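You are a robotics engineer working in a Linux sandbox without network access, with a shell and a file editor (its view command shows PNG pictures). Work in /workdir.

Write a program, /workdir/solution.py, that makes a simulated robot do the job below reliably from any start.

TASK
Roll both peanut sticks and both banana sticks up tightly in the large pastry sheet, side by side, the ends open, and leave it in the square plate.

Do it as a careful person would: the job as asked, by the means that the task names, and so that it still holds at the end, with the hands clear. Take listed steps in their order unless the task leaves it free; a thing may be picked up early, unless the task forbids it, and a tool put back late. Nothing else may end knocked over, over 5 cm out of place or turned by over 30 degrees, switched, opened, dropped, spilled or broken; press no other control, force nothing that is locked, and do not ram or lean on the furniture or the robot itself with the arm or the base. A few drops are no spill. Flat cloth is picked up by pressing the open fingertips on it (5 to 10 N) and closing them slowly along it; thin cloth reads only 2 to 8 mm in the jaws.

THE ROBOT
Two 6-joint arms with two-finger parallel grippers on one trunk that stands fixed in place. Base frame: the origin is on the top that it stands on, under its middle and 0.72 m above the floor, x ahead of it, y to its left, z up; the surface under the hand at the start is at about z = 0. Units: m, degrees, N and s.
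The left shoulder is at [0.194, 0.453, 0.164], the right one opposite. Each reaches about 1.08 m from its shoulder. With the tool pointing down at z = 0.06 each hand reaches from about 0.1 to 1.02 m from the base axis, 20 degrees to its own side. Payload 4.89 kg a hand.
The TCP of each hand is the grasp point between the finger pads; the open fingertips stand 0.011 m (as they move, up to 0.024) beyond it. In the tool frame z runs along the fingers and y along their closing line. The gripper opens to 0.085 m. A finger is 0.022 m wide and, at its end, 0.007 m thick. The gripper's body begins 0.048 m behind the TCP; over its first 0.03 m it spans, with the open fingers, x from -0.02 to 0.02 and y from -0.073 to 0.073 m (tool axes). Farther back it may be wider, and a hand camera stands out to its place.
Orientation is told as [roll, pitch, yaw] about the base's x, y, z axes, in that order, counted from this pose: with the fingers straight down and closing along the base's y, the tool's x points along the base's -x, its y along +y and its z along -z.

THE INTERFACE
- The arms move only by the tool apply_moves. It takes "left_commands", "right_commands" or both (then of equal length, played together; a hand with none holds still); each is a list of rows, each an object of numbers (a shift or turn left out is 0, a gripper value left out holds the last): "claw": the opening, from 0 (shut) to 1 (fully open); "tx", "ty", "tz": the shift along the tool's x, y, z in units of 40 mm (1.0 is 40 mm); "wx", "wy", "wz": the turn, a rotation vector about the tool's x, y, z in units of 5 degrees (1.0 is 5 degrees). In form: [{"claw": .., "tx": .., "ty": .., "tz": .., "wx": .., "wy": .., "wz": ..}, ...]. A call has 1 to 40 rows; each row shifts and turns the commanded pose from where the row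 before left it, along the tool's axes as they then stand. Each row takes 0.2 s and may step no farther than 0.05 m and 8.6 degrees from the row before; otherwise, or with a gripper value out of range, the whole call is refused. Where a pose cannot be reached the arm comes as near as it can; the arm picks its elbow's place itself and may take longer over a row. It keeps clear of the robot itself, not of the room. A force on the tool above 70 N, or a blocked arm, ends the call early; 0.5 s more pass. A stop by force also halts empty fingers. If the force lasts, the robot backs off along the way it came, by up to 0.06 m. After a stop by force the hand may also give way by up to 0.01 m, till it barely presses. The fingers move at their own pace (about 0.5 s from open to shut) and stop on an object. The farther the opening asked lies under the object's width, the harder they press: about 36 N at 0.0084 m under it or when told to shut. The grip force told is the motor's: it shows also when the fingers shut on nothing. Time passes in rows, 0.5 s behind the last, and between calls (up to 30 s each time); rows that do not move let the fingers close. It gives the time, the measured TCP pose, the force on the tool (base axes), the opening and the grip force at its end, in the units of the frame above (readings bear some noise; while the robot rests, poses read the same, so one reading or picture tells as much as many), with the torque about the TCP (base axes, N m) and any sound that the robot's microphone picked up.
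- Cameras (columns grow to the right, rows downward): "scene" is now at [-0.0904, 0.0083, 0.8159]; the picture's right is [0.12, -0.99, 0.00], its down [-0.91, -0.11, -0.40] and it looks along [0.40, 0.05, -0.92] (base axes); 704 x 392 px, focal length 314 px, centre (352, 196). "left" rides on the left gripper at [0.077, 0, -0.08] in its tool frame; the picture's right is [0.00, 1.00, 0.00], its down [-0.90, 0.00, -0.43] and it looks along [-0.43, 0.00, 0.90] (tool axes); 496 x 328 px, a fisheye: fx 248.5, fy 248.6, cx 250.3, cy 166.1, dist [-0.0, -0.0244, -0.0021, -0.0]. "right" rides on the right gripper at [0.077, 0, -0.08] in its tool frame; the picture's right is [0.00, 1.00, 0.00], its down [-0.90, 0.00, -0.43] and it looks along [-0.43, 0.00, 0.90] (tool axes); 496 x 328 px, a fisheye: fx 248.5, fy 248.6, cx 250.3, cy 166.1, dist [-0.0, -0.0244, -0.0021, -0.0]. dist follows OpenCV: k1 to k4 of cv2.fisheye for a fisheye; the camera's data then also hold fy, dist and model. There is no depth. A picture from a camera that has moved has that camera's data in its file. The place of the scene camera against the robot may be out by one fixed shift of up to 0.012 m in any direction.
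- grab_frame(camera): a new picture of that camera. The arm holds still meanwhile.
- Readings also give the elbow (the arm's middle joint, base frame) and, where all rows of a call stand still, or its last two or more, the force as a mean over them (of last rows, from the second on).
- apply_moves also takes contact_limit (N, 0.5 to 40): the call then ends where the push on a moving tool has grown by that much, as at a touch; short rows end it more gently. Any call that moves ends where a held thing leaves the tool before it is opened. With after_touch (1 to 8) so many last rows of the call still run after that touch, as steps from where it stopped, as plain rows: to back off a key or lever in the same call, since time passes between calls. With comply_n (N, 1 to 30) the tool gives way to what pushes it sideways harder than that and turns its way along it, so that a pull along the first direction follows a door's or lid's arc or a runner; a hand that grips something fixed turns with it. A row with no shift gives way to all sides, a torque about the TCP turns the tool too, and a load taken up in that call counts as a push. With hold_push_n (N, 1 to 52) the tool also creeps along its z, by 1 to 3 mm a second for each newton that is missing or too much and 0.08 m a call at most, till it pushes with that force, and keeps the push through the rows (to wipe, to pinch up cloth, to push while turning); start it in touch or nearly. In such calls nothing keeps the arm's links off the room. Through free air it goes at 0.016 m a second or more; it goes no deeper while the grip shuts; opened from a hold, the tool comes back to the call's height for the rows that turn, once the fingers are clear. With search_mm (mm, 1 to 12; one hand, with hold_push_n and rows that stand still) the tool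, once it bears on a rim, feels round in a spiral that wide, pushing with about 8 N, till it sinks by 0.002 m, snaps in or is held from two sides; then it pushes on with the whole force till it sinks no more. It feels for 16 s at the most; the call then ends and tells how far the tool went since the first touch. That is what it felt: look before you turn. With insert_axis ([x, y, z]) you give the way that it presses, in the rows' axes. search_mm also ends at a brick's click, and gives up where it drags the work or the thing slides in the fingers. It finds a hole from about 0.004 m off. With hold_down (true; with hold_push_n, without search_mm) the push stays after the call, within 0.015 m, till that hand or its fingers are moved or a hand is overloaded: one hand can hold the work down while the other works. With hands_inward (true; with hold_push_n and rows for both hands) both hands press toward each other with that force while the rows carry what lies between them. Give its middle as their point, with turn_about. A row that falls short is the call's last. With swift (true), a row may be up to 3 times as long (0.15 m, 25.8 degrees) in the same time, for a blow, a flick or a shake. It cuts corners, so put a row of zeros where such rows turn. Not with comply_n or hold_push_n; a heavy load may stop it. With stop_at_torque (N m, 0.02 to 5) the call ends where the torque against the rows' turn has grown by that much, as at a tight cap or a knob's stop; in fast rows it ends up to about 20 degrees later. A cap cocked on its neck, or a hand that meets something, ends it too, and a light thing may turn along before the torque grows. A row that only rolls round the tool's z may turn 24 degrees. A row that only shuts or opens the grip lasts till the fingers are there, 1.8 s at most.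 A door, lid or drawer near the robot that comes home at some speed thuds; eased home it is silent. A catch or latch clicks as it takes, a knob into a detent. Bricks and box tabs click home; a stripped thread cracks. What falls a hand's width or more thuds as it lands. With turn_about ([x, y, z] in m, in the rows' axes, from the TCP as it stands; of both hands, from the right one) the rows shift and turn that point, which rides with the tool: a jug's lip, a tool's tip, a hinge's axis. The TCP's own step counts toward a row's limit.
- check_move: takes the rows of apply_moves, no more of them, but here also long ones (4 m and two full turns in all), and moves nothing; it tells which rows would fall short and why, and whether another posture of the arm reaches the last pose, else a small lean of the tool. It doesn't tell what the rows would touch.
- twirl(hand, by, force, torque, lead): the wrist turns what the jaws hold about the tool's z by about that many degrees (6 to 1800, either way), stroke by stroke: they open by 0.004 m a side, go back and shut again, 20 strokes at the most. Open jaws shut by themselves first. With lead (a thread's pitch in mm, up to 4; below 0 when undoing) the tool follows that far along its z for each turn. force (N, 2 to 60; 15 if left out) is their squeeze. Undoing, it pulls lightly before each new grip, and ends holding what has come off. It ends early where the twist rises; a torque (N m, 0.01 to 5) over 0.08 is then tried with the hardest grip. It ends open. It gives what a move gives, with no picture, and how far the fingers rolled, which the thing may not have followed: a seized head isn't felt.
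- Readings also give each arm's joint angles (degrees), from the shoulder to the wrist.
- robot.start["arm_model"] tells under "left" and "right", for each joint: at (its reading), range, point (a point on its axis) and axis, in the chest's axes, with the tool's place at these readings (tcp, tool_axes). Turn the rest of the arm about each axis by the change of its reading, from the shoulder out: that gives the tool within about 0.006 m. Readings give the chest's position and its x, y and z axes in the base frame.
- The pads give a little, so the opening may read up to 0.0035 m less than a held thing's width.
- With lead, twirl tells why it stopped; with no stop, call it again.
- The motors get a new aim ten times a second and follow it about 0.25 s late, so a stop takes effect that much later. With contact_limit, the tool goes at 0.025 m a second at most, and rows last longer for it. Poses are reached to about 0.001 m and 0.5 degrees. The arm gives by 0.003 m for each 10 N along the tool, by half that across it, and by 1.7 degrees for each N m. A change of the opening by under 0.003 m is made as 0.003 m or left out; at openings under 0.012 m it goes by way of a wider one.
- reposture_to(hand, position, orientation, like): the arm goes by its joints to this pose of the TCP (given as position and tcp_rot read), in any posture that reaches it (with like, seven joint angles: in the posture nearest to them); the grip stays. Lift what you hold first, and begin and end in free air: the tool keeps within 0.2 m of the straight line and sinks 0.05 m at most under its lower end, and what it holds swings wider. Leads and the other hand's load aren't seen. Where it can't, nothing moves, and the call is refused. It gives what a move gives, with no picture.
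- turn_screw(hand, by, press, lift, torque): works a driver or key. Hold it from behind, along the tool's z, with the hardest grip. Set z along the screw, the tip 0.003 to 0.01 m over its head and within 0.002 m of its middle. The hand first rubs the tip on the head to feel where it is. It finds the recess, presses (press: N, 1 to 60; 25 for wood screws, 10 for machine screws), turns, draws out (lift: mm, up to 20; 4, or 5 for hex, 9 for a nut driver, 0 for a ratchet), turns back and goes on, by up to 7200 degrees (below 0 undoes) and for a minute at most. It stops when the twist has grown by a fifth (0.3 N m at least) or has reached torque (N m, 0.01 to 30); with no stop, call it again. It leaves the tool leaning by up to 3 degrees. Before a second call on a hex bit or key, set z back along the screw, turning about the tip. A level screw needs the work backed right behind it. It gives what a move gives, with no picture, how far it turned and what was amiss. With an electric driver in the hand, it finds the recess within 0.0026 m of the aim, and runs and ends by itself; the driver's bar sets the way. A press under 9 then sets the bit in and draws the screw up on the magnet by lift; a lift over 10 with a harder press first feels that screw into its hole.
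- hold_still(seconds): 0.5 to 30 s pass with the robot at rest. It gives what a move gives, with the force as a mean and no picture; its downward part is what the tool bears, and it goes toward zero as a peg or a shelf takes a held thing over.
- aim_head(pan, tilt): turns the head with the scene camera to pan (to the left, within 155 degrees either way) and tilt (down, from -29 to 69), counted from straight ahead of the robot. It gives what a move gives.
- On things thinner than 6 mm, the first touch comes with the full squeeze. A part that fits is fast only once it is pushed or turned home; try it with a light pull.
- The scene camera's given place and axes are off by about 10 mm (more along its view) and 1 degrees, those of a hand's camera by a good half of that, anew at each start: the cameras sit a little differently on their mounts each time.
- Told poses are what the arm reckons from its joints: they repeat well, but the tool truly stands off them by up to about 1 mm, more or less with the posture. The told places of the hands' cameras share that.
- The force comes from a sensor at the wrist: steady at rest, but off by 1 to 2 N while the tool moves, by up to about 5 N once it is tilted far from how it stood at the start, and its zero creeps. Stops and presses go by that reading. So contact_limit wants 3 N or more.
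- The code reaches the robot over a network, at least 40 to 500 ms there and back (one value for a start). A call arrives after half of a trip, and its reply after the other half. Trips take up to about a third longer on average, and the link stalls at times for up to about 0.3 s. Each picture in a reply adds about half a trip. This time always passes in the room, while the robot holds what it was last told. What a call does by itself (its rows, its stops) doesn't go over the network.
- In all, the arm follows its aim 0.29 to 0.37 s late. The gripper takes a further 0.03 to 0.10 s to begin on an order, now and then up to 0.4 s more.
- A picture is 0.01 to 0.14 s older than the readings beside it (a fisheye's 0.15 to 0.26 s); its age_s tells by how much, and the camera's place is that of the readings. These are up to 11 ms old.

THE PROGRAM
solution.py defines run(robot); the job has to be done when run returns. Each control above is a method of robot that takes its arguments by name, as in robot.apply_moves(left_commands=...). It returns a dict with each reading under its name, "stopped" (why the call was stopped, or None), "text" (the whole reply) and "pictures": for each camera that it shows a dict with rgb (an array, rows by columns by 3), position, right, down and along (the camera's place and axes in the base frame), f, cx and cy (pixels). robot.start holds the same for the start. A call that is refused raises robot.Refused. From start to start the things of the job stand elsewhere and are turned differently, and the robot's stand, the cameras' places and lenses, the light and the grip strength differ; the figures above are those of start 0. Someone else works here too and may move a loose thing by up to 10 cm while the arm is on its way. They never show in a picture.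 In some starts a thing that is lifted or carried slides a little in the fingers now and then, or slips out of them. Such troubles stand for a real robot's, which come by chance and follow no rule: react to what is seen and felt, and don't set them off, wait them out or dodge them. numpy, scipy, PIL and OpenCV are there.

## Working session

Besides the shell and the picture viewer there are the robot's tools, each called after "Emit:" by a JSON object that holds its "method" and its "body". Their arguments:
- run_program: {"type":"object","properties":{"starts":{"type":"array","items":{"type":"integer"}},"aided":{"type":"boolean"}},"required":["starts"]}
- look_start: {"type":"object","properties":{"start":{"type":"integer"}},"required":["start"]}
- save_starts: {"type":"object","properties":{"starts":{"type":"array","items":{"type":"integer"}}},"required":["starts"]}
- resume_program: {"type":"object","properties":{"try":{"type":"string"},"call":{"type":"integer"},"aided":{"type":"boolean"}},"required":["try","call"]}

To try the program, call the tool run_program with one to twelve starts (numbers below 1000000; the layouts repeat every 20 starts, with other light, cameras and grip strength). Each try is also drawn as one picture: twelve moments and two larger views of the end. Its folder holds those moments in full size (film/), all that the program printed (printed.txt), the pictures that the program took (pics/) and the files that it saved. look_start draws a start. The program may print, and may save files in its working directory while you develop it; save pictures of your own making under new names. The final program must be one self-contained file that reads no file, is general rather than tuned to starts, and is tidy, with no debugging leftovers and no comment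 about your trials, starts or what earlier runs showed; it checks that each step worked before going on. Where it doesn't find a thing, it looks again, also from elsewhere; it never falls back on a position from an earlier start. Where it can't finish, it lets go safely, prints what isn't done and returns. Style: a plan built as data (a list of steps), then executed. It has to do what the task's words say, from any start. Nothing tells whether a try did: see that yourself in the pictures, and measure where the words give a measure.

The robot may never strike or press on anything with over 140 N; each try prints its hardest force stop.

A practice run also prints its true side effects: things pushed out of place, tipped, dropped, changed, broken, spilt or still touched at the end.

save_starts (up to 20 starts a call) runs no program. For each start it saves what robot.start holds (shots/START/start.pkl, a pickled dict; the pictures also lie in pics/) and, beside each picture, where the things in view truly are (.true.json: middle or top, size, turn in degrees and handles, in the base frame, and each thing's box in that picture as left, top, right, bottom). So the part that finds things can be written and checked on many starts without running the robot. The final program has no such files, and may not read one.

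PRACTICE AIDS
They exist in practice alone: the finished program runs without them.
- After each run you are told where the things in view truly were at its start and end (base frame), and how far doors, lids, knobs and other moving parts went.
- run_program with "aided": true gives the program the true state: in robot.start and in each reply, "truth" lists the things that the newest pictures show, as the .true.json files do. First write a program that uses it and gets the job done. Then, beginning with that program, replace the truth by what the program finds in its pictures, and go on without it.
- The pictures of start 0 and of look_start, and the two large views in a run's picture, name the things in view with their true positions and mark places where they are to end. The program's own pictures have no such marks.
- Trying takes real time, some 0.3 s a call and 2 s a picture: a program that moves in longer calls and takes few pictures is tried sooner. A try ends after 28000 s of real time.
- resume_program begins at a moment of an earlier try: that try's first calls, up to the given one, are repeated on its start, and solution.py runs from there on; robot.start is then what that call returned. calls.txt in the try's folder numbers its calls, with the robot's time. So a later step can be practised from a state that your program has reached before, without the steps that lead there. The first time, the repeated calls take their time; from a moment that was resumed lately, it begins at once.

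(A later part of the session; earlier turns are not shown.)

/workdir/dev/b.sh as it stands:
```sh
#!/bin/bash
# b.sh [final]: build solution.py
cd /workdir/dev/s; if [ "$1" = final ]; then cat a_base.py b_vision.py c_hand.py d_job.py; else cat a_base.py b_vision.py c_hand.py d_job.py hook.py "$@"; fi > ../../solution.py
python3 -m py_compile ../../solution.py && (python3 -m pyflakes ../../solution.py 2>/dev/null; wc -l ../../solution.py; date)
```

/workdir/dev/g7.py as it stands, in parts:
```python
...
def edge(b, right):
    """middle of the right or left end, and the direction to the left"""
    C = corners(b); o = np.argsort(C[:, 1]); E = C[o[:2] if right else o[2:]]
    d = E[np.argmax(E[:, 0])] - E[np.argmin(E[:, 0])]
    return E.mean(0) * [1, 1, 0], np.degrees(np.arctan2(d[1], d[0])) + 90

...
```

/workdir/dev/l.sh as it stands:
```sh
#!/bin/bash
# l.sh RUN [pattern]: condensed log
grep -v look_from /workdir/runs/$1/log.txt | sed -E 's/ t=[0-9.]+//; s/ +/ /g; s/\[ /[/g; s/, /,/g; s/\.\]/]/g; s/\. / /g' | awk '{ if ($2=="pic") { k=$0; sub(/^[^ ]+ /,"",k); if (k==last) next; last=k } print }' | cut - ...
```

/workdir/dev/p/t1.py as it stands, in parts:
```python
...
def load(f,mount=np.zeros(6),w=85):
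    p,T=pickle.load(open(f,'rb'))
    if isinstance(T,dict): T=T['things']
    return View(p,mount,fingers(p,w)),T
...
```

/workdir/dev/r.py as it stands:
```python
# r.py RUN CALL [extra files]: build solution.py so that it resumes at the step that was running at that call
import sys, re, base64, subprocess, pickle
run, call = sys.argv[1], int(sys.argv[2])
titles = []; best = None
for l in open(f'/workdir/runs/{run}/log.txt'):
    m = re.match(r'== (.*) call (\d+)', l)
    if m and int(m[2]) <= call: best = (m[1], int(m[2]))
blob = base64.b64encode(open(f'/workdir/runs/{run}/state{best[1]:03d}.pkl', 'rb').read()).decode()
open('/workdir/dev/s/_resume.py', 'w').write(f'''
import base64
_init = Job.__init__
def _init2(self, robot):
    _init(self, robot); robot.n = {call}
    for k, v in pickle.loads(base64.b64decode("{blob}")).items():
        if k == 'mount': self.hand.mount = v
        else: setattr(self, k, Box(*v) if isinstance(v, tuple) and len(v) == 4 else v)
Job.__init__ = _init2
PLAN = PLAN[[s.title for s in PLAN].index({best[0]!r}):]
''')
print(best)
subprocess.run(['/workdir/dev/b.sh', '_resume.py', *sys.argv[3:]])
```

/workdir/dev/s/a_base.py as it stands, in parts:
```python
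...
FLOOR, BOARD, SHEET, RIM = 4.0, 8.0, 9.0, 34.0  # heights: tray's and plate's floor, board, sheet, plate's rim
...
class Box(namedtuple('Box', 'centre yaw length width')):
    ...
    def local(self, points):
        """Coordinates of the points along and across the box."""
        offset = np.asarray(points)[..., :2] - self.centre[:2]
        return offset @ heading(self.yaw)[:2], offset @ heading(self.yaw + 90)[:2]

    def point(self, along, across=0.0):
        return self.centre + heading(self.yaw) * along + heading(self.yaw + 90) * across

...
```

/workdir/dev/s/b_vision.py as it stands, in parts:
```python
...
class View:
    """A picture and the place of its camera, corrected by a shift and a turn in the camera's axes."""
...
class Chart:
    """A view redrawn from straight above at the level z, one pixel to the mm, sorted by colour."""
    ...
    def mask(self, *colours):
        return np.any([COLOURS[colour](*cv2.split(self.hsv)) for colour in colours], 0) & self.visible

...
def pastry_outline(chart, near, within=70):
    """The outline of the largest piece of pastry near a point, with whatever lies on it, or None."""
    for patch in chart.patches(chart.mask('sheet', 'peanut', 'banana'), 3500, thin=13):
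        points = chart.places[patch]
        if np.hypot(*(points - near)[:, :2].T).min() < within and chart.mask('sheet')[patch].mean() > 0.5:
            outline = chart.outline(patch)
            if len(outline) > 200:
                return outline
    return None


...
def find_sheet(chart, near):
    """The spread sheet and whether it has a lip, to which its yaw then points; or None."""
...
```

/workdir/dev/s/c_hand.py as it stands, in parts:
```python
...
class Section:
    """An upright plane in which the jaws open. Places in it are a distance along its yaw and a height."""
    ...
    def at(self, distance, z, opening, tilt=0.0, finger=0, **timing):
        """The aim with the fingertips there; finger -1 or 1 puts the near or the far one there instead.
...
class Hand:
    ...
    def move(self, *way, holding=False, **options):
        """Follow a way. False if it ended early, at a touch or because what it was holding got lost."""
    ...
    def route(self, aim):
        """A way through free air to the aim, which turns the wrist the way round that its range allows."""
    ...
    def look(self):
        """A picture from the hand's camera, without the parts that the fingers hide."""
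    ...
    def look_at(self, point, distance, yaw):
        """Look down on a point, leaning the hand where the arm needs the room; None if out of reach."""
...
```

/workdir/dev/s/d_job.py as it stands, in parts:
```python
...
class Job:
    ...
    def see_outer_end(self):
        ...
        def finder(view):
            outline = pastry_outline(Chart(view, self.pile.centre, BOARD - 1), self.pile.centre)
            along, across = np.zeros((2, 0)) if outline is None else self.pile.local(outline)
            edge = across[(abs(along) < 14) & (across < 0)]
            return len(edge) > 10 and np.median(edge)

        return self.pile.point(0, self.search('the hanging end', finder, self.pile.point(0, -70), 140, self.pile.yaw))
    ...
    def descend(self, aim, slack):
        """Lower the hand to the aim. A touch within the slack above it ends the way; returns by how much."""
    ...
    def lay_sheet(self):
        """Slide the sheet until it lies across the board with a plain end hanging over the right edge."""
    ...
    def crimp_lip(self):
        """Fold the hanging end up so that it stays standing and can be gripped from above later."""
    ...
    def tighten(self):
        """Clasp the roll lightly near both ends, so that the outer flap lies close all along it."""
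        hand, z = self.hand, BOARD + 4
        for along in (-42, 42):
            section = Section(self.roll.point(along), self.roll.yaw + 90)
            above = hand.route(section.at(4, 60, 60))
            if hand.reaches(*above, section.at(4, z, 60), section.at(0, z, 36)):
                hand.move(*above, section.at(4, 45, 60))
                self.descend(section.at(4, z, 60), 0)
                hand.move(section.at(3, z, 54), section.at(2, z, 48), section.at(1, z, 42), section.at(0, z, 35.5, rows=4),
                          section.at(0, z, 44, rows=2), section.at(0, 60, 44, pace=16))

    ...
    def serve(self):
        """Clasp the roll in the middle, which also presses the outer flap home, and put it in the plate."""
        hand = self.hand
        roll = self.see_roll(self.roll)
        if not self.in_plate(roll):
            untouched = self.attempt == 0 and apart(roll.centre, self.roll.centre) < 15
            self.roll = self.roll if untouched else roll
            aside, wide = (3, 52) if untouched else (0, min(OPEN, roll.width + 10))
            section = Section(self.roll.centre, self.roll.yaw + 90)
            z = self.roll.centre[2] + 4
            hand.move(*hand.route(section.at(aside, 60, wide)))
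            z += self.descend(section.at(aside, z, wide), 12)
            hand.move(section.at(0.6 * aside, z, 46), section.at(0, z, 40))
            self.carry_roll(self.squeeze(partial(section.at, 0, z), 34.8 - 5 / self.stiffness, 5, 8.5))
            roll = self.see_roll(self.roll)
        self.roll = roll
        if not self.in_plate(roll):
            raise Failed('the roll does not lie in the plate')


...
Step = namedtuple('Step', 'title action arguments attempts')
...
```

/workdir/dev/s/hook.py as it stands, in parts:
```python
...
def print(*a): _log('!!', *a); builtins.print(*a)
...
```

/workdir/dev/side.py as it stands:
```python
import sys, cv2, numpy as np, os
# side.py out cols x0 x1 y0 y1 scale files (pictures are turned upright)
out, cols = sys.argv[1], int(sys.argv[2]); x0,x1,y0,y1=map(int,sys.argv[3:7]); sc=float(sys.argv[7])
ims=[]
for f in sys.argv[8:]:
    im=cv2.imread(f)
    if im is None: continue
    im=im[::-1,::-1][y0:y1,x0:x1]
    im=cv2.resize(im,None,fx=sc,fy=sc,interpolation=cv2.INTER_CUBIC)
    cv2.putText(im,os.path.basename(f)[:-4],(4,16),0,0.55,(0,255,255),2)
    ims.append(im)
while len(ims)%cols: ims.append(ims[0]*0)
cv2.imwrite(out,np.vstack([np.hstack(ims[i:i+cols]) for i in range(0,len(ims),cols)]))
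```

```bash
cd /workdir; python3 dev/side.py /tmp/a.png 4 100 400 20 290 1.25 runs/044_*/v*endview.png; dev/l.sh 044_start214 150 | sed -n '/outer flap round them call/,/find room/p'; dev/l.sh 044_start200 150 | sed -n '/tighten the roll/,$p'
```

```text
== wind the outer flap round them call 99
 seen the hanging end -19.52
 seen the pastry [93.19 20.46 0.00]
!! Could not wind the outer flap round them: the outer flap does not lie round the roll.
[106] let_go l4 p=[214.6 -39.4 148.1] r=[-0.3,0.2,-1.9] F=[-0.2,-0.6,-0.2] w=84.8 g=0.0 
 seen the hanging end -107.77
[110] scoop l6 p=[199.1 -147.8 34.5] r=[20.1,-0.1,-2.2] F=[0.8,0.6,-0.1] w=22.1 g=0.0 
[111] scoop l14 p=[199.3 -147.2 36.3] r=[35.1,-0.1,-2.2] F=[1.3,0.8,0.1] w=1.3 g=43.7 
[112] check<wind left hand would fall short: row 12,13 (row 12: the arm would meet the robot's body; short by 0.005 m and 4.0 degrees; no clear po
[113] check<wind left hand would fall short: row 12 (row 12: the arm would meet the robot's body; short by 0.008 m and 5.0 degrees; no clear postur
[115] wind l15 p=[205.2 11.4 63.8] r=[-44.7,-0.3,-2.1] F=[-1.9,-0.6,-0.7] w=1.3 g=43.5 
[116] wind l10 p=[204.6 3.3 99.3] r=[-0.3,0.1,-1.8] F=[-0.4,-0.5,-0.2] w=14.5 g=0.1 
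[119] pic [[261,-59,38],[140,-53,40],[143,-5,26],[267,-10,28]] p[202 -30 17]y-2 p[201 -47 17]y-2 b[201 -30 33]y-2 b[200 -47 33]y-2
 seen the pastry [18.53 29.73 0.00]
== tighten the roll call 119
[121] tighten l4 p=[161.2 -32.9 64.2] r=[-0.3,0.1,-2.3] F=[0.0,-0.4,-0.2] w=60.4 g=0.1 
[122] descend l7 p=[160.9 -32.9 31.8] r=[-0.3,0.1,-2.3] F=[-0.6,-0.2,0.0] w=60.4 g=0.0 
[123] tighten l12 p=[160.7 -36.2 81.2] r=[0.1,-0.1,-1.8] F=[-0.2,-0.1,-0.4] w=44.9 g=0.2 
[125] tighten l4 p=[245.4 -35.3 64.1] r=[0.1,0.2,-1.9] F=[0.1,-0.6,-0.2] w=60.7 g=0.1 
[126] descend l7 p=[245.8 -35.7 31 ] r=[0.1,0.1,-1.9] F=[-0.1,-0.2,0.0] w=60.7 g=0.1 
[127] tighten l12 p=[245.6 -39.6 81.9] r=[0.0,0.1,-1.9] F=[-0.1,0.0,-0.5] w=43.6 g=0.0 
== find room in the plate call 127
== tighten the roll call 113
[115] tighten l4 p=[140.6 56.9 64.3] r=[0.0,0.1,9.1] F=[0.1,0.1,0.5] w=59.9 g=0.3 
[116] descend l7 p=[140.8 56.6 31.7] r=[0.0,0.1,9.1] F=[0.1,0.2,0.7] w=59.9 g=0.0 
[117] tighten l12 p=[141.1 53.3 82.4] r=[0.4,0.1,9.1] F=[0.0,0.1,-0.4] w=43.9 g=0.0 
[119] tighten l4 p=[223.8 70 64.6] r=[0.4,0.2,9.1] F=[0.2,0.0,1.1] w=59.9 g=0.0 
[120] descend l7 p=[223.4 70.4 31.1] r=[0.4,0.1,9.1] F=[0.0,0.0,0.7] w=59.9 g=0.1 
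[121] tighten l12 p=[224.2 66.5 82.8] r=[0.3,0.1,9.1] F=[0.0,-0.4,0.0] w=44.5 g=0.1 
== find room in the plate call 121
[124] pic [[244,51,38],[124,33,38],[116,77,21],[238,94,21]] p[166 64 17]y11 p[169 48 17]y11 b[180 68 33]y9 b[183 52 33]y9
 seen the plate [B(427.4,-150.1,4 y2.7 269.6x269.6) <2321>]
 landing B(424.0,-153.4,4 y-45.9 0.0x0.0)
== put the roll in the plate call 124
 seen a closed roll B(183.9,62.3,38 y8.2 130.1x44.0)
[128] serve l2 p=[182.1 62.4 80.9] r=[0.1,-0.1,8.9] F=[-0.1,-0.1,0.8] w=52.4 g=0.1 
[129] descend l10 p=[182.4 63.1 33.2] r=[0.0,-0.1,8.9] F=[0.2,0.4,0.6] w=52.4 g=0.0 
[130] serve l2 p=[182.5 59.5 34 ] r=[0.1,-0.1,8.9] F=[-0.1,0.2,0.8] w=38.3 g=0.9 
[131] squeeze l3 p=[182.9 58.8 34.9] r=[0.0,-0.1,8.9] F=[0.0,0.1,-0.3] w=34.7 g=4.9 
[132] squeeze l2 p=[182.9 58.8 34.9] r=[0.0,-0.1,8.9] F=[-0.1,0.1,0.4] w=38.0 g=0.1 
[133] squeeze l3 p=[182.9 58.9 34.8] r=[0.1,-0.1,8.9] F=[0.0,1.6,2.9] w=34.7 g=7.2 
[134] go l14 p=[424 -153.2 83.1] r=[0.1,-0.2,-46.0] F=[0.1,0.4,-0.8] w=34.7 g=7.1 
[135] pic [[450,-211,86],[369,-120,87],[400,-91,67],[483,-182,68]] p[418 -136 66]y-46 p[406 -147 66]y-46 b[429 -148 82]y-47 b[417 -159 82]y-47
[136] go l4 p=[424.4 -153.5 31.1] r=[0.1,-0.2,-46.0] F=[-0.3,0.2,0.1] w=34.7 g=7.4 
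[137] carry_roll l6 p=[424.5 -153.3 81.4] r=[0.1,-0.1,-46.0] F=[-0.2,0.1,-0.3] w=41.9 g=0.1 
[140] pic [[451,-211,34],[369,-121,33],[402,-88,16],[484,-182,17]] p[418 -136 13]y-46 p[406 -147 13]y-46 b[429 -148 29]y-46 b[417 -159 29]y-46
 seen a closed roll B(427.7,-153.3,34 y132.3 130.4x41.6)
!! The roll lies in the plate.
Traceback (most recent call last):
 File "solution.py",line 1184,in run
 r.move(r.aim._replace(axes=pointing(-110)))
 ~~~~~~^^^^^^^^^^^^^^^^^^^^^^^^^^^^^^^^^^^^^
 File "solution.py",line 524,in move
 raise Failed('a pose was out of reach')
<run_path>.Failed: a pose was out of reach
```

View /tmp/a.png

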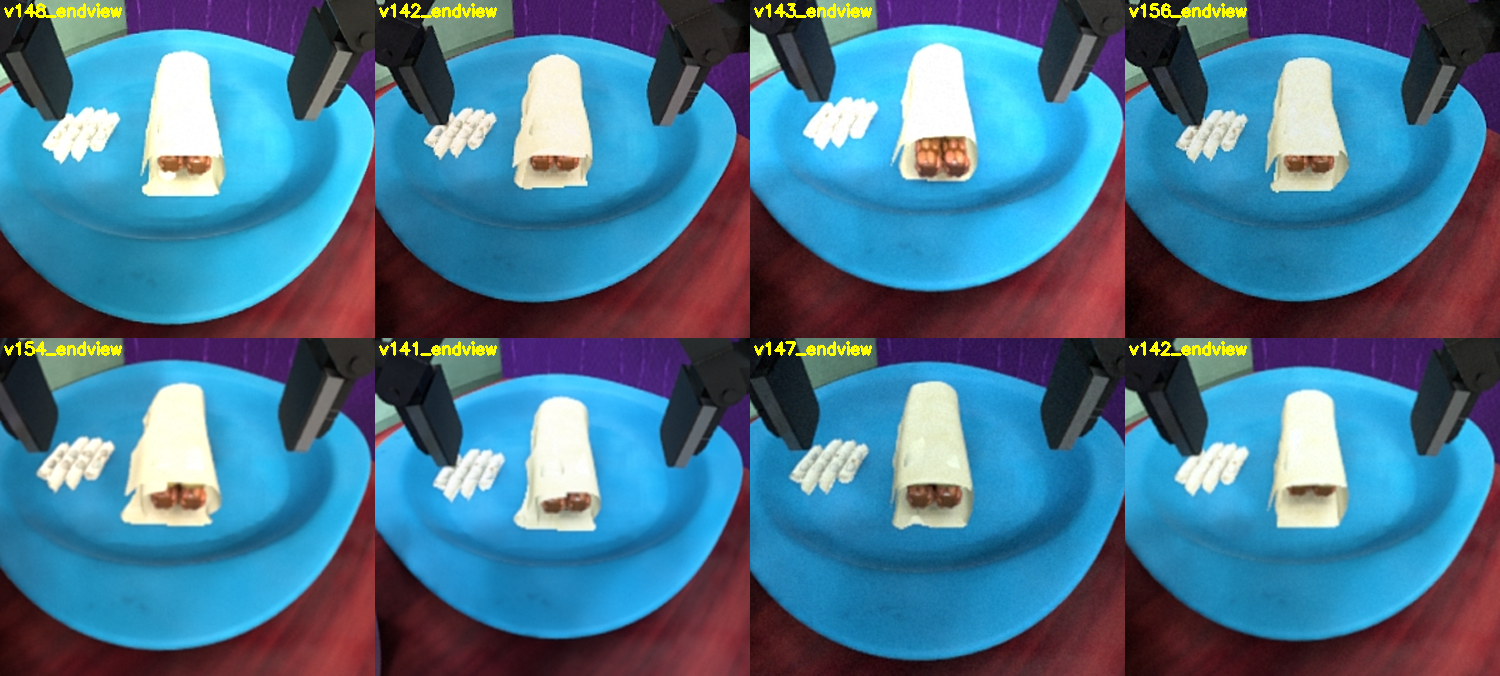

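```bash
cd /workdir; dev/l.sh 044_start215 130 | sed -n '/tighten the roll/,/carry_roll/p' | grep -v pic; for s in 200 204 207 111 128 213 214 215; do grep -h -E "scoop l14" runs/044_start$s/log.txt | sed -E 's/.*w=/w=/' | tr '\n' ' '; grep -h squeeze runs/044_start$s/log.txt | sed -E 's/.*w=//; s/ g=/:/' | tr '\n' ' '; echo; done; cat > /tmp/t.py <<'E'
import pickle, glob, sys
exec(open('/workdir/dev/s/a_base.py').read() + open('/workdir/dev/s/b_vision.py').read())
p, mount, hid, T = pickle.load(open(sys.argv[1], 'rb'))
ch = Chart(View(p, mount, hid), [float(sys.argv[2]), float(sys.argv[3])], float(sys.argv[4]))
rgb = np.uint8(cv2.cvtColor(ch.hsv, cv2.COLOR_HSV2BGR).clip(0,1) * 255)
m = np.zeros_like(rgb)
for k, c in dict(sheet=(255,255,255), board=(0,160,0), peanut=(0,60,160), banana=(0,220,220), tray=(200,0,120)).items(): m[ch.mask(k)] = c
cv2.imwrite('/tmp/a.png', cv2.resize(np.hstack([rgb[::-1, ::-1], m[::-1, ::-1]]), None, fx=1.5, fy=1.5))
E
ls runs/044_start214/v10*png; python3 /tmp/t.py runs/044_start214/v102_wind_outer_flap.pkl 201 -38 7
```

```text
== tighten the roll call 104
[106] tighten l4 p=[197 -4.8 64.3] r=[0.1,0.0,-14.0] F=[-1.1,0.1,0.4] w=60.3 g=0.0 
[107] descend l7 p=[197.3 -5 31.5] r=[0.1,0.0,-14.0] F=[-0.3,0.6,1.5] w=60.3 g=0.0 
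[108] tighten l12 p=[196.3 -8.6 82.5] r=[0.1,0.0,-14.1] F=[-1.1,0.8,0.0] w=44.4 g=0.0 
[110] tighten l4 p=[279.1 -25.3 64.6] r=[0.2,0.1,-14.1] F=[-0.5,0.4,0.2] w=60.3 g=0.1 
[111] descend l7 p=[279.5 -25.3 31.3] r=[0.1,0.1,-14.1] F=[-0.8,0.3,0.6] w=60.3 g=0.1 
[112] tighten l12 p=[277.1 -28.9 82.2] r=[0.1,0.0,-14.0] F=[-0.6,0.2,0.5] w=44.0 g=0.1 
== find room in the plate call 112
 seen the plate [B(475.3,-202.1,4 y2.3 270.1x270.1) <2266>]
 landing B(472.6,-204.7,4 y-46.4 0.0x0.0)
== put the roll in the plate call 115
 seen a closed roll B(239.2,-18.7,38 y166.5 128.2x40.1)
[119] serve l2 p=[237.4 -15.1 81.4] r=[0.3,0.1,-14.0] F=[-0.7,-0.1,0.5] w=51.9 g=0.0 
[120] descend l10 p=[238.8 -16.6 32.1] r=[0.2,0.1,-14.0] F=[-0.6,0.2,0.9] w=51.9 g=0.1 
[121] serve l2 p=[237.6 -19.4 34.7] r=[-0.3,-0.1,-14.0] F=[-1.2,0.5,0.2] w=39.6 g=0.1 
[122] squeeze l3 p=[237.5 -19.4 35.4] r=[-0.2,-0.1,-14.0] F=[-1.3,0.7,0.0] w=34.9 g=8.7 
[123] squeeze l2 p=[237.5 -19.4 35.4] r=[-0.3,-0.1,-14.0] F=[-1.1,0.6,0.6] w=38.8 g=0.0 
[124] squeeze l3 p=[236.3 -19.2 35.6] r=[-0.1,-0.2,-14.0] F=[-0.4,-0.2,-0.3] w=34.4 g=36.7 
[125] squeeze l2 p=[236.5 -19.1 34.7] r=[-0.2,-0.3,-14.0] F=[-0.6,0.4,0.7] w=41.6 g=0.1 
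[126] squeeze l3 p=[236.5 -19.1 34.7] r=[-0.2,-0.3,-14.0] F=[-1.0,1.0,0.8] w=36.4 g=0.0 
[127] squeeze l2 p=[236.5 -19.1 34.7] r=[-0.2,-0.3,-14.0] F=[-1.0,0.7,0.4] w=39.6 g=0.0 
[128] squeeze l3 p=[236.5 -19.2 35.2] r=[-0.2,-0.3,-14.0] F=[-1.1,0.6,1.3] w=35.1 g=2.3 
[129] squeeze l2 p=[236.7 -19.1 35.1] r=[-0.2,-0.3,-14.0] F=[-0.6,0.4,0.5] w=39.2 g=0.1 
[130] squeeze l3 p=[236.8 -19.1 35 ] r=[-0.2,-0.2,-14.0] F=[-0.8,0.5,0.9] w=34.9 g=4.3 
[131] squeeze l2 p=[236.8 -19.1 34.9] r=[-0.2,-0.2,-14.0] F=[-0.9,0.3,0.6] w=38.8 g=0.0 
[132] squeeze l3 p=[236.9 -19 35.2] r=[-0.2,-0.2,-14.0] F=[-0.8,0.5,0.8] w=34.9 g=7.1 
[133] go l13 p=[472.5 -204.1 82.8] r=[0.1,-0.2,-46.3] F=[-0.8,0.7,-0.6] w=34.9 g=8.0 
[135] go l4 p=[472.5 -204.2 31.5] r=[0.1,-0.2,-46.2] F=[-0.7,0.1,-0.5] w=34.9 g=8.0 
[136] carry_roll l6 p=[472.3 -204.1 81.8] r=[0.1,-0.2,-46.2] F=[0.0,0.6,0.2] w=41.6 g=0.0 
w=1.3 g=24.0  w=1.6 g=23.8  32.4:3.1  31.7:3.0  32.8:2.2  34.7:4.9  38.0:0.1  34.7:7.2  
w=1.3 g=22.2  w=1.6 g=21.7  32.3:1.9  31.2:2.9  32.8:0.8  35.5:0.1  32.3:3.7  34.7:3.3  38.1:0.0  34.7:8.1  
w=1.5 g=32.4  w=1.3 g=32.7  32.5:3.7  31.2:3.8  32.5:1.6  34.8:4.5  38.0:0.1  34.8:6.5  
w=1.3 g=35.7  w=1.3 g=35.6  32.3:2.5  30.7:3.9  32.8:1.0  34.7:5.2  
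w=1.7 g=20.5  w=1.7 g=20.5  32.5:2.7  31.6:2.0  32.5:1.9  34.7:6.2  
w=1.4 g=39.0  w=1.4 g=38.7  32.3:3.0  31.3:4.2  32.6:2.0  34.7:4.3  38.8:0.1  34.7:8.5  
w=1.3 g=43.8  w=1.3 g=43.7  32.3:4.9  31.7:2.9  32.3:3.0  34.7:6.0  
w=1.3 g=36.6  w=1.5 g=36.6  32.3:2.9  31.2:2.7  32.3:1.3  34.9:8.7  38.8:0.0  34.4:36.7  41.6:0.1  36.4:0.0  39.6:0.0  35.1:2.3  39.2:0.1  34.9:4.3  38.8:0.0  34.9:7.1  
runs/044_start214/v102_wind_outer_flap.png
runs/044_start214/v105_wind_outer_flap.png
runs/044_start214/v109_wind_outer_flap.png
```

View /tmp/a.png

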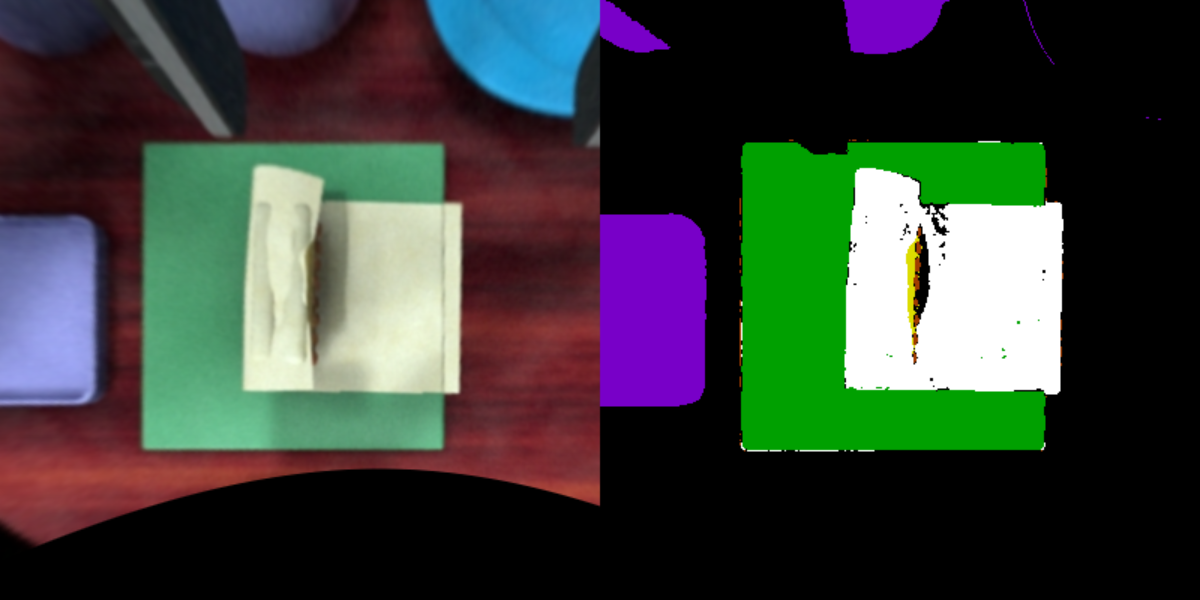

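```bash
cd /workdir; cat > dev/s/x1.py <<'E'
def _t(self):
    hand, z = self.hand, BOARD + 4
    for along in (-42, 42):
        section = Section(self.roll.point(along), self.roll.yaw + 90)
        above = hand.route(section.at(4, 60, 60))
        hand.move(*above, section.at(4, 45, 60))
        self.descend(section.at(4, z, 60), 0); hand.look()
        hand.move(section.at(3, z, 54), section.at(2, z, 48), section.at(1, z, 42)); hand.look()
        hand.move(section.at(0, z, 35.5, rows=4)); hand.look()
        hand.move(section.at(0, z, 44, rows=2)); hand.look()
        hand.move(section.at(0, 60, 44, pace=16)); hand.look()
    hand.look_at(self.roll.centre, 140, self.roll.yaw)
PLAN = [Step('t', _t, (), 1)]
E
python3 dev/r.py 044_start200 113 x1.py
```

```text
1205 ../../solution.py
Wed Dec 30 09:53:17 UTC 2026
('tighten the roll', 113)
```

Emit:
{"method": "resume_program", "body": {"try": "044_start200", "call": 113, "aided": true}}

```text
start 200: the program ran to its end; ended at 182 s after 25 calls; force stops 0; side effects: none; picture: runs/045_start200/film.png
truly, at the start (base frame, m): plate top [0.43, -0.151, 0.004], turned 90.0 degrees; large pastry sheet middle [0.181, 0.062, 0.008], its own corners [[0.075, 0.112, 0.008], [0.091, -0.012, 0.008], [0.287, 0.012, 0.008], [0.272, 0.136, 0.008]], 100% lying open; peanut stick middle [0.193, 0.344, 0.012], turned 0.0 degrees; peanut stick middle [0.193, 0.303, 0.012], turned 0.0 degrees; banana stick middle [0.193, 0.262, 0.012], turned 0.0 degrees; banana stick middle [0.193, 0.221, 0.012], turned 0.0 degrees; wide bowl middle [0.412, 0.073, 0.041], turned 90.0 degrees; pastry wrapper middle [0.433, 0.06, 0.011], its own corners [[0.46, 0.041, 0.022], [0.446, 0.085, 0.009], [0.405, 0.077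, 0.008], [0.416, 0.039, 0.01]], 100% lying open; pastry wrapper middle [0.43, 0.066, 0.009], its own corners [[0.464, 0.048, 0.023], [0.443, 0.091, 0.008], [0.398, 0.084, 0.006], [0.412, 0.042, 0.008]], 100% lying open; pastry wrapper middle [0.448, 0.088, 0.01], its own corners [[0.467, 0.068, 0.02], [0.458, 0.111, 0.027], [0.431, 0.107, 0.004], [0.431, 0.062, 0.004]], 93% lying open; pastry wrapper middle [0.425, 0.049, 0.008], its own corners [[0.449, 0.033, 0.019], [0.451, 0.071, 0.006], [0.395, 0.065, 0.005], [0.404, 0.028, 0.01]], 100% lying open; pastry wrapper middle [0.419, 0.066, 0.01], its own corners [[0.455, 0.062, 0.014], [0.427, 0.097, 0.006], [0.385, 0.071, 0.006], [0.407, 0.034, 0.01]], 100% lying open; pastry wrapper middle [0.434, 0.073, 0.008], its own corners [[0.467, 0.057, 0.022], [0.449, 0.096, 0.011], [0.402, 0.088, 0.006], [0.414, 0.049, 0.008]], 100% lying open; pastry wrapper middle [0.416, 0.053, 0.009], its own corners [[0.444, 0.036, 0.015], [0.437, 0.075, 0.008], [0.389, 0.069, 0.005], [0.393, 0.031, 0.01]], 100% lying open; pastry wrapper middle [0.412, 0.064, 0.01], its own corners [[0.441, 0.054, 0.012], [0.425, 0.09, 0.008], [0.386, 0.077, 0.006], [0.403, 0.034, 0.01]], 100% lying open; pastry wrapper middle [0.431, 0.077, 0.007], its own corners [[0.466, 0.066, 0.02], [0.445, 0.106, 0.012], [0.395, 0.085, 0.005], [0.413, 0.05, 0.008]], 100% lying open
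truly, at the end (base frame, m): plate top [0.43, -0.151, 0.004], turned 90.0 degrees; large pastry sheet middle [0.181, 0.062, 0.029], its own corners [[0.244, 0.049, 0.038], [0.123, 0.033, 0.039], [0.116, 0.077, 0.021], [0.239, 0.092, 0.019]], 26% lying open; peanut stick middle [0.162, 0.063, 0.017], turned 10.0 degrees; peanut stick middle [0.165, 0.047, 0.017], turned 10.0 degrees; rolling board middle [0.181, 0.062, 0.004], turned -83.0 degrees; wide bowl middle [0.412, 0.073, 0.041], turned 90.0 degrees; filling tray middle [0.193, 0.282, 0.006], turned -90.0 degrees; pastry wrapper middle [0.43, 0.066, 0.009], its own corners [[0.464, 0.048, 0.023], [0.443, 0.091, 0.008], [0.398, 0.084, 0.006], [0.412, 0.042, 0.008]], 100% lying open; pastry wrapper middle [0.433, 0.06, 0.011], its own corners [[0.46, 0.041, 0.022], [0.446, 0.085, 0.009], [0.405, 0.077, 0.008], [0.416, 0.039, 0.01]], 100% lying open; pastry wrapper middle [0.431, 0.077, 0.007], its own corners [[0.466, 0.066, 0.02], [0.445, 0.106, 0.012], [0.395, 0.085, 0.005], [0.413, 0.05, 0.008]], 100% lying open; pastry wrapper middle [0.434, 0.073, 0.008], its own corners [[0.467, 0.057, 0.022], [0.449, 0.096, 0.011], [0.402, 0.088, 0.006], [0.414, 0.049, 0.008]], 100% lying open; pastry wrapper middle [0.448, 0.088, 0.01], its own corners [[0.467, 0.068, 0.02], [0.458, 0.111, 0.027], [0.431, 0.107, 0.004], [0.431, 0.062, 0.004]], 93% lying open; ribbed bowl middle [0.42, 0.229, 0.041], turned 90.0 degrees; square plate middle [0.43, -0.151, 0.018], turned 90.0 degrees; peanut roll middle [0.464, -0.115, 0.009], turned 123.0 degrees; peanut roll middle [0.471, -0.104, 0.009], turned 123.0 degrees
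The roll lies in the plate.
```

```bash
cd /workdir; sed -E 's/ t=[0-9.]+//; s/ +/ /g; s/\[ /[/g; s/, /,/g; s/\.\]/]/g; s/\. / /g' runs/045_start200/log.txt | cut -c1-170; python3 - <<'E'
import pickle,glob
T=pickle.load(open(sorted(glob.glob('/workdir/runs/045_start200/v*.pkl'))[0],'rb'))[3]
T=T.get('things') if isinstance(T,dict) else T
print([t for t in T if 'stick' in t['name']][0])
E
```

```text
== t call 113
[114] _t l4 p=[140.3 57.3 64.1] r=[0.2,0.1,9.1] F=[0.1,0.0,0.5] w=59.9 g=0.0 
[115] descend l7 p=[140.5 57.1 30.9] r=[0.2,0.1,9.1] F=[0.2,0.3,0.8] w=59.9 g=0.0 
[116] pic [[245,54,40],[124,34,40],[115,82,24],[237,100,21]] p[181 66 17]y9 p[183 50 17]y9 b[181 66 33]y9 b[183 50 33]y9
[117] _t l3 p=[141.3 54.3 34.3] r=[0.2,0.1,9.1] F=[0.2,0.3,0.4] w=40.0 g=0.0 
[118] pic [[245,53,39],[125,33,39],[117,71,22],[237,100,22]] p[181 67 17]y7 p[183 50 17]y8 b[181 67 33]y7 b[183 50 33]y8
[119] _t l4 p=[141 53.5 35.3] r=[0.2,0.1,9.1] F=[0.4,0.9,0.6] w=35.3 g=2.2 
[120] pic [[244,51,38],[124,34,38],[117,67,22],[237,98,22]] p[183 68 17]y9 p[186 52 17]y9 b[180 68 33]y9 b[183 51 33]y9
[121] _t l2 p=[141.4 52 34.3] r=[0.2,0.1,9.1] F=[-0.3,0.0,0.5] w=43.9 g=0.1 
[122] pic [[245,51,38],[125,32,38],[117,70,20],[238,96,20]] p[183 69 17]y9 p[186 52 17]y9 b[180 68 33]y9 b[182 51 33]y9
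[123] _t l3 p=[141.2 52.2 82.6] r=[0.1,0.1,8.6] F=[-0.1,0.0,0.2] w=43.9 g=0.0 
[124] pic [[245,51,38],[125,32,38],[115,77,22],[237,97,21]] p[183 69 17]y9 p[186 52 17]y9 b[180 68 33]y9 b[182 51 33]y9
[125] _t l4 p=[223.8 69.2 64.2] r=[0.1,0.1,8.6] F=[-0.5,-0.1,1.2] w=59.9 g=0.0 
[126] descend l7 p=[223.9 69.2 31.2] r=[0.1,0.1,8.6] F=[0.1,-0.1,0.6] w=59.9 g=0.0 
[127] pic [[245,51,38],[125,32,38],[115,77,22],[237,97,21]] p[183 69 17]y9 p[186 52 17]y9 b[180 68 33]y9 b[182 51 33]y9
[128] _t l3 p=[224.3 66.2 34.3] r=[0.1,0.1,8.6] F=[-0.1,0.4,0.0] w=41.9 g=0.1 
[129] pic [[244,50,37],[124,32,38],[116,77,22],[239,89,19]] p[183 69 17]y9 p[186 52 17]y9 b[180 68 33]y9 b[182 51 33]y9
[130] _t l4 p=[223.6 65.3 35.6] r=[0.1,0.1,8.6] F=[-0.3,-0.1,0.5] w=34.4 g=5.5 
[131] pic [[243,52,39],[123,33,38],[116,77,21],[239,84,20]] p[165 63 17]y10 p[168 47 17]y10 b[179 66 34]y9 b[182 50 34]y9
[132] _t l2 p=[225 65.8 34.2] r=[0.1,0.1,9.1] F=[-0.3,0.3,0.5] w=44.5 g=0.0 
[133] pic [[244,49,38],[123,33,39],[116,77,21],[239,89,19]] p[162 63 17]y10 p[165 47 17]y10 b[179 67 33]y8 b[182 50 33]y8
[134] _t l3 p=[224.7 65.8 81.7] r=[-0.1,-0.1,9.1] F=[-0.3,-0.2,0.3] w=44.5 g=0.1 
[135] pic [[244,49,38],[123,33,39],[116,77,21],[239,92,19]] p[162 63 17]y10 p[165 47 17]y10 b[179 67 33]y8 b[182 50 33]y8
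[137] look_from l4 p=[195.4 61.1 147.8] r=[0.0,0.0,9.1] F=[0.3,0.1,0.2] w=85.1 g=0.1 
[138] pic [[244,49,38],[123,33,39],[116,77,21],[239,92,19]] p[162 63 17]y10 p[165 47 17]y10 b[179 67 33]y8 b[182 50 33]y8
!! The roll lies in the plate.
{'name': 'peanut stick', 'centre': [0.181, 0.066, 0.017], 'size': [0.095, 0.016, 0.016], 'yaw': 9.0, 'tilt': 0, 'foot_top_z': [0.009, 0.025]}
```

```bash
cd /workdir; python3 - <<'E'
p='/workdir/dev/s/d_job.py'; s=open(p).read()
s=s.replace('''        """Clasp the roll lightly near both ends, so that the outer flap lies close all along it."""
        hand, z = self.hand, BOARD + 4
        for along in (-42, 42):''','''        """Fold the outer flap in near both ends of the roll, without a squeeze that would push the sticks out."""
        hand, z = self.hand, BOARD + 4
        for along in (-40, 40):''')
s=s.replace("section.at(0, z, 35.5, rows=4),","section.at(0, z, 37.5, rows=3),")
s=s.replace("34.8 - 5 / self.stiffness, 5, 8.5))","34.8 - 6 / self.stiffness, 4.2, 10))")
s=s.replace("""            return len(edge) > 10 and np.median(edge)
""","""            return len(edge) > 10 and np.median(edge[edge < edge.min() + 12])
""")
open(p,'w').write(s)
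p='/workdir/dev/s/b_vision.py'; s=open(p).read()
s=s.replace("chart.mask('sheet', 'peanut', 'banana'), 3500, thin=13)","chart.mask('sheet', 'peanut', 'banana'), 3500, close=9, thin=13)")
open(p,'w').write(s)
E
cat > /tmp/t2.py <<'E'
import pickle, glob, sys
exec(open('/workdir/dev/s/a_base.py').read() + open('/workdir/dev/s/b_vision.py').read())
np.set_printoptions(suppress=True, precision=1)
E=[]
for f in sorted(glob.glob('/workdir/runs/04[2-4]*/v*lay_sheet.pkl')+glob.glob('/workdir/runs/04[2-4]*/v*crimp_lip.pkl')):
    p, mount, hid, T = pickle.load(open(f, 'rb'))
    T = T.get('things') if isinstance(T, dict) else T
    C = np.array([t for t in T if t['name'].endswith('sheet')][0]['own_corners']) * 1000
    r = find_sheet(Chart(View(p, mount, hid), C.mean(0), BOARD, 260), C.mean(0))
    if r is None: print(f, None); continue
    s, lip = r
    al = s.local(C)[0]; o = np.argsort(al); true_lip = C[:, 2].max() > 12
    if lip != true_lip: print(f, 'lip', lip)
    ends = [al[o[:2]].mean() + s.length / 2, al[o[2:]].mean() - s.length / 2]
    E.append((lip, *ends, s.length))
E = np.array(E)
for lip in (0, 1): print(lip, E[E[:, 0] == lip][:, 1:].mean(0), E[E[:, 0] == lip][:, 1:].std(0), E[E[:, 0] == lip][:, 1:].min(0), E[E[:, 0] == lip][:, 1:].max(0))
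E
python3 /tmp/t2.py; dev/b.sh
```

```text
/workdir/runs/044_start213/v046_lay_sheet.pkl lip False
0 [  0.4  -0.9 197.5] [2.3 2.  5.9] [ -2.7  -4.6 179.7] [  6.3   6.1 207.6]
1 [ -0.1   3.9 186.3] [1.2 2.7 3.2] [ -2.3  -0.1 179. ] [  2.9  10.3 192.3]
1182 ../../solution.py
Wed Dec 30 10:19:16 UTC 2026
```

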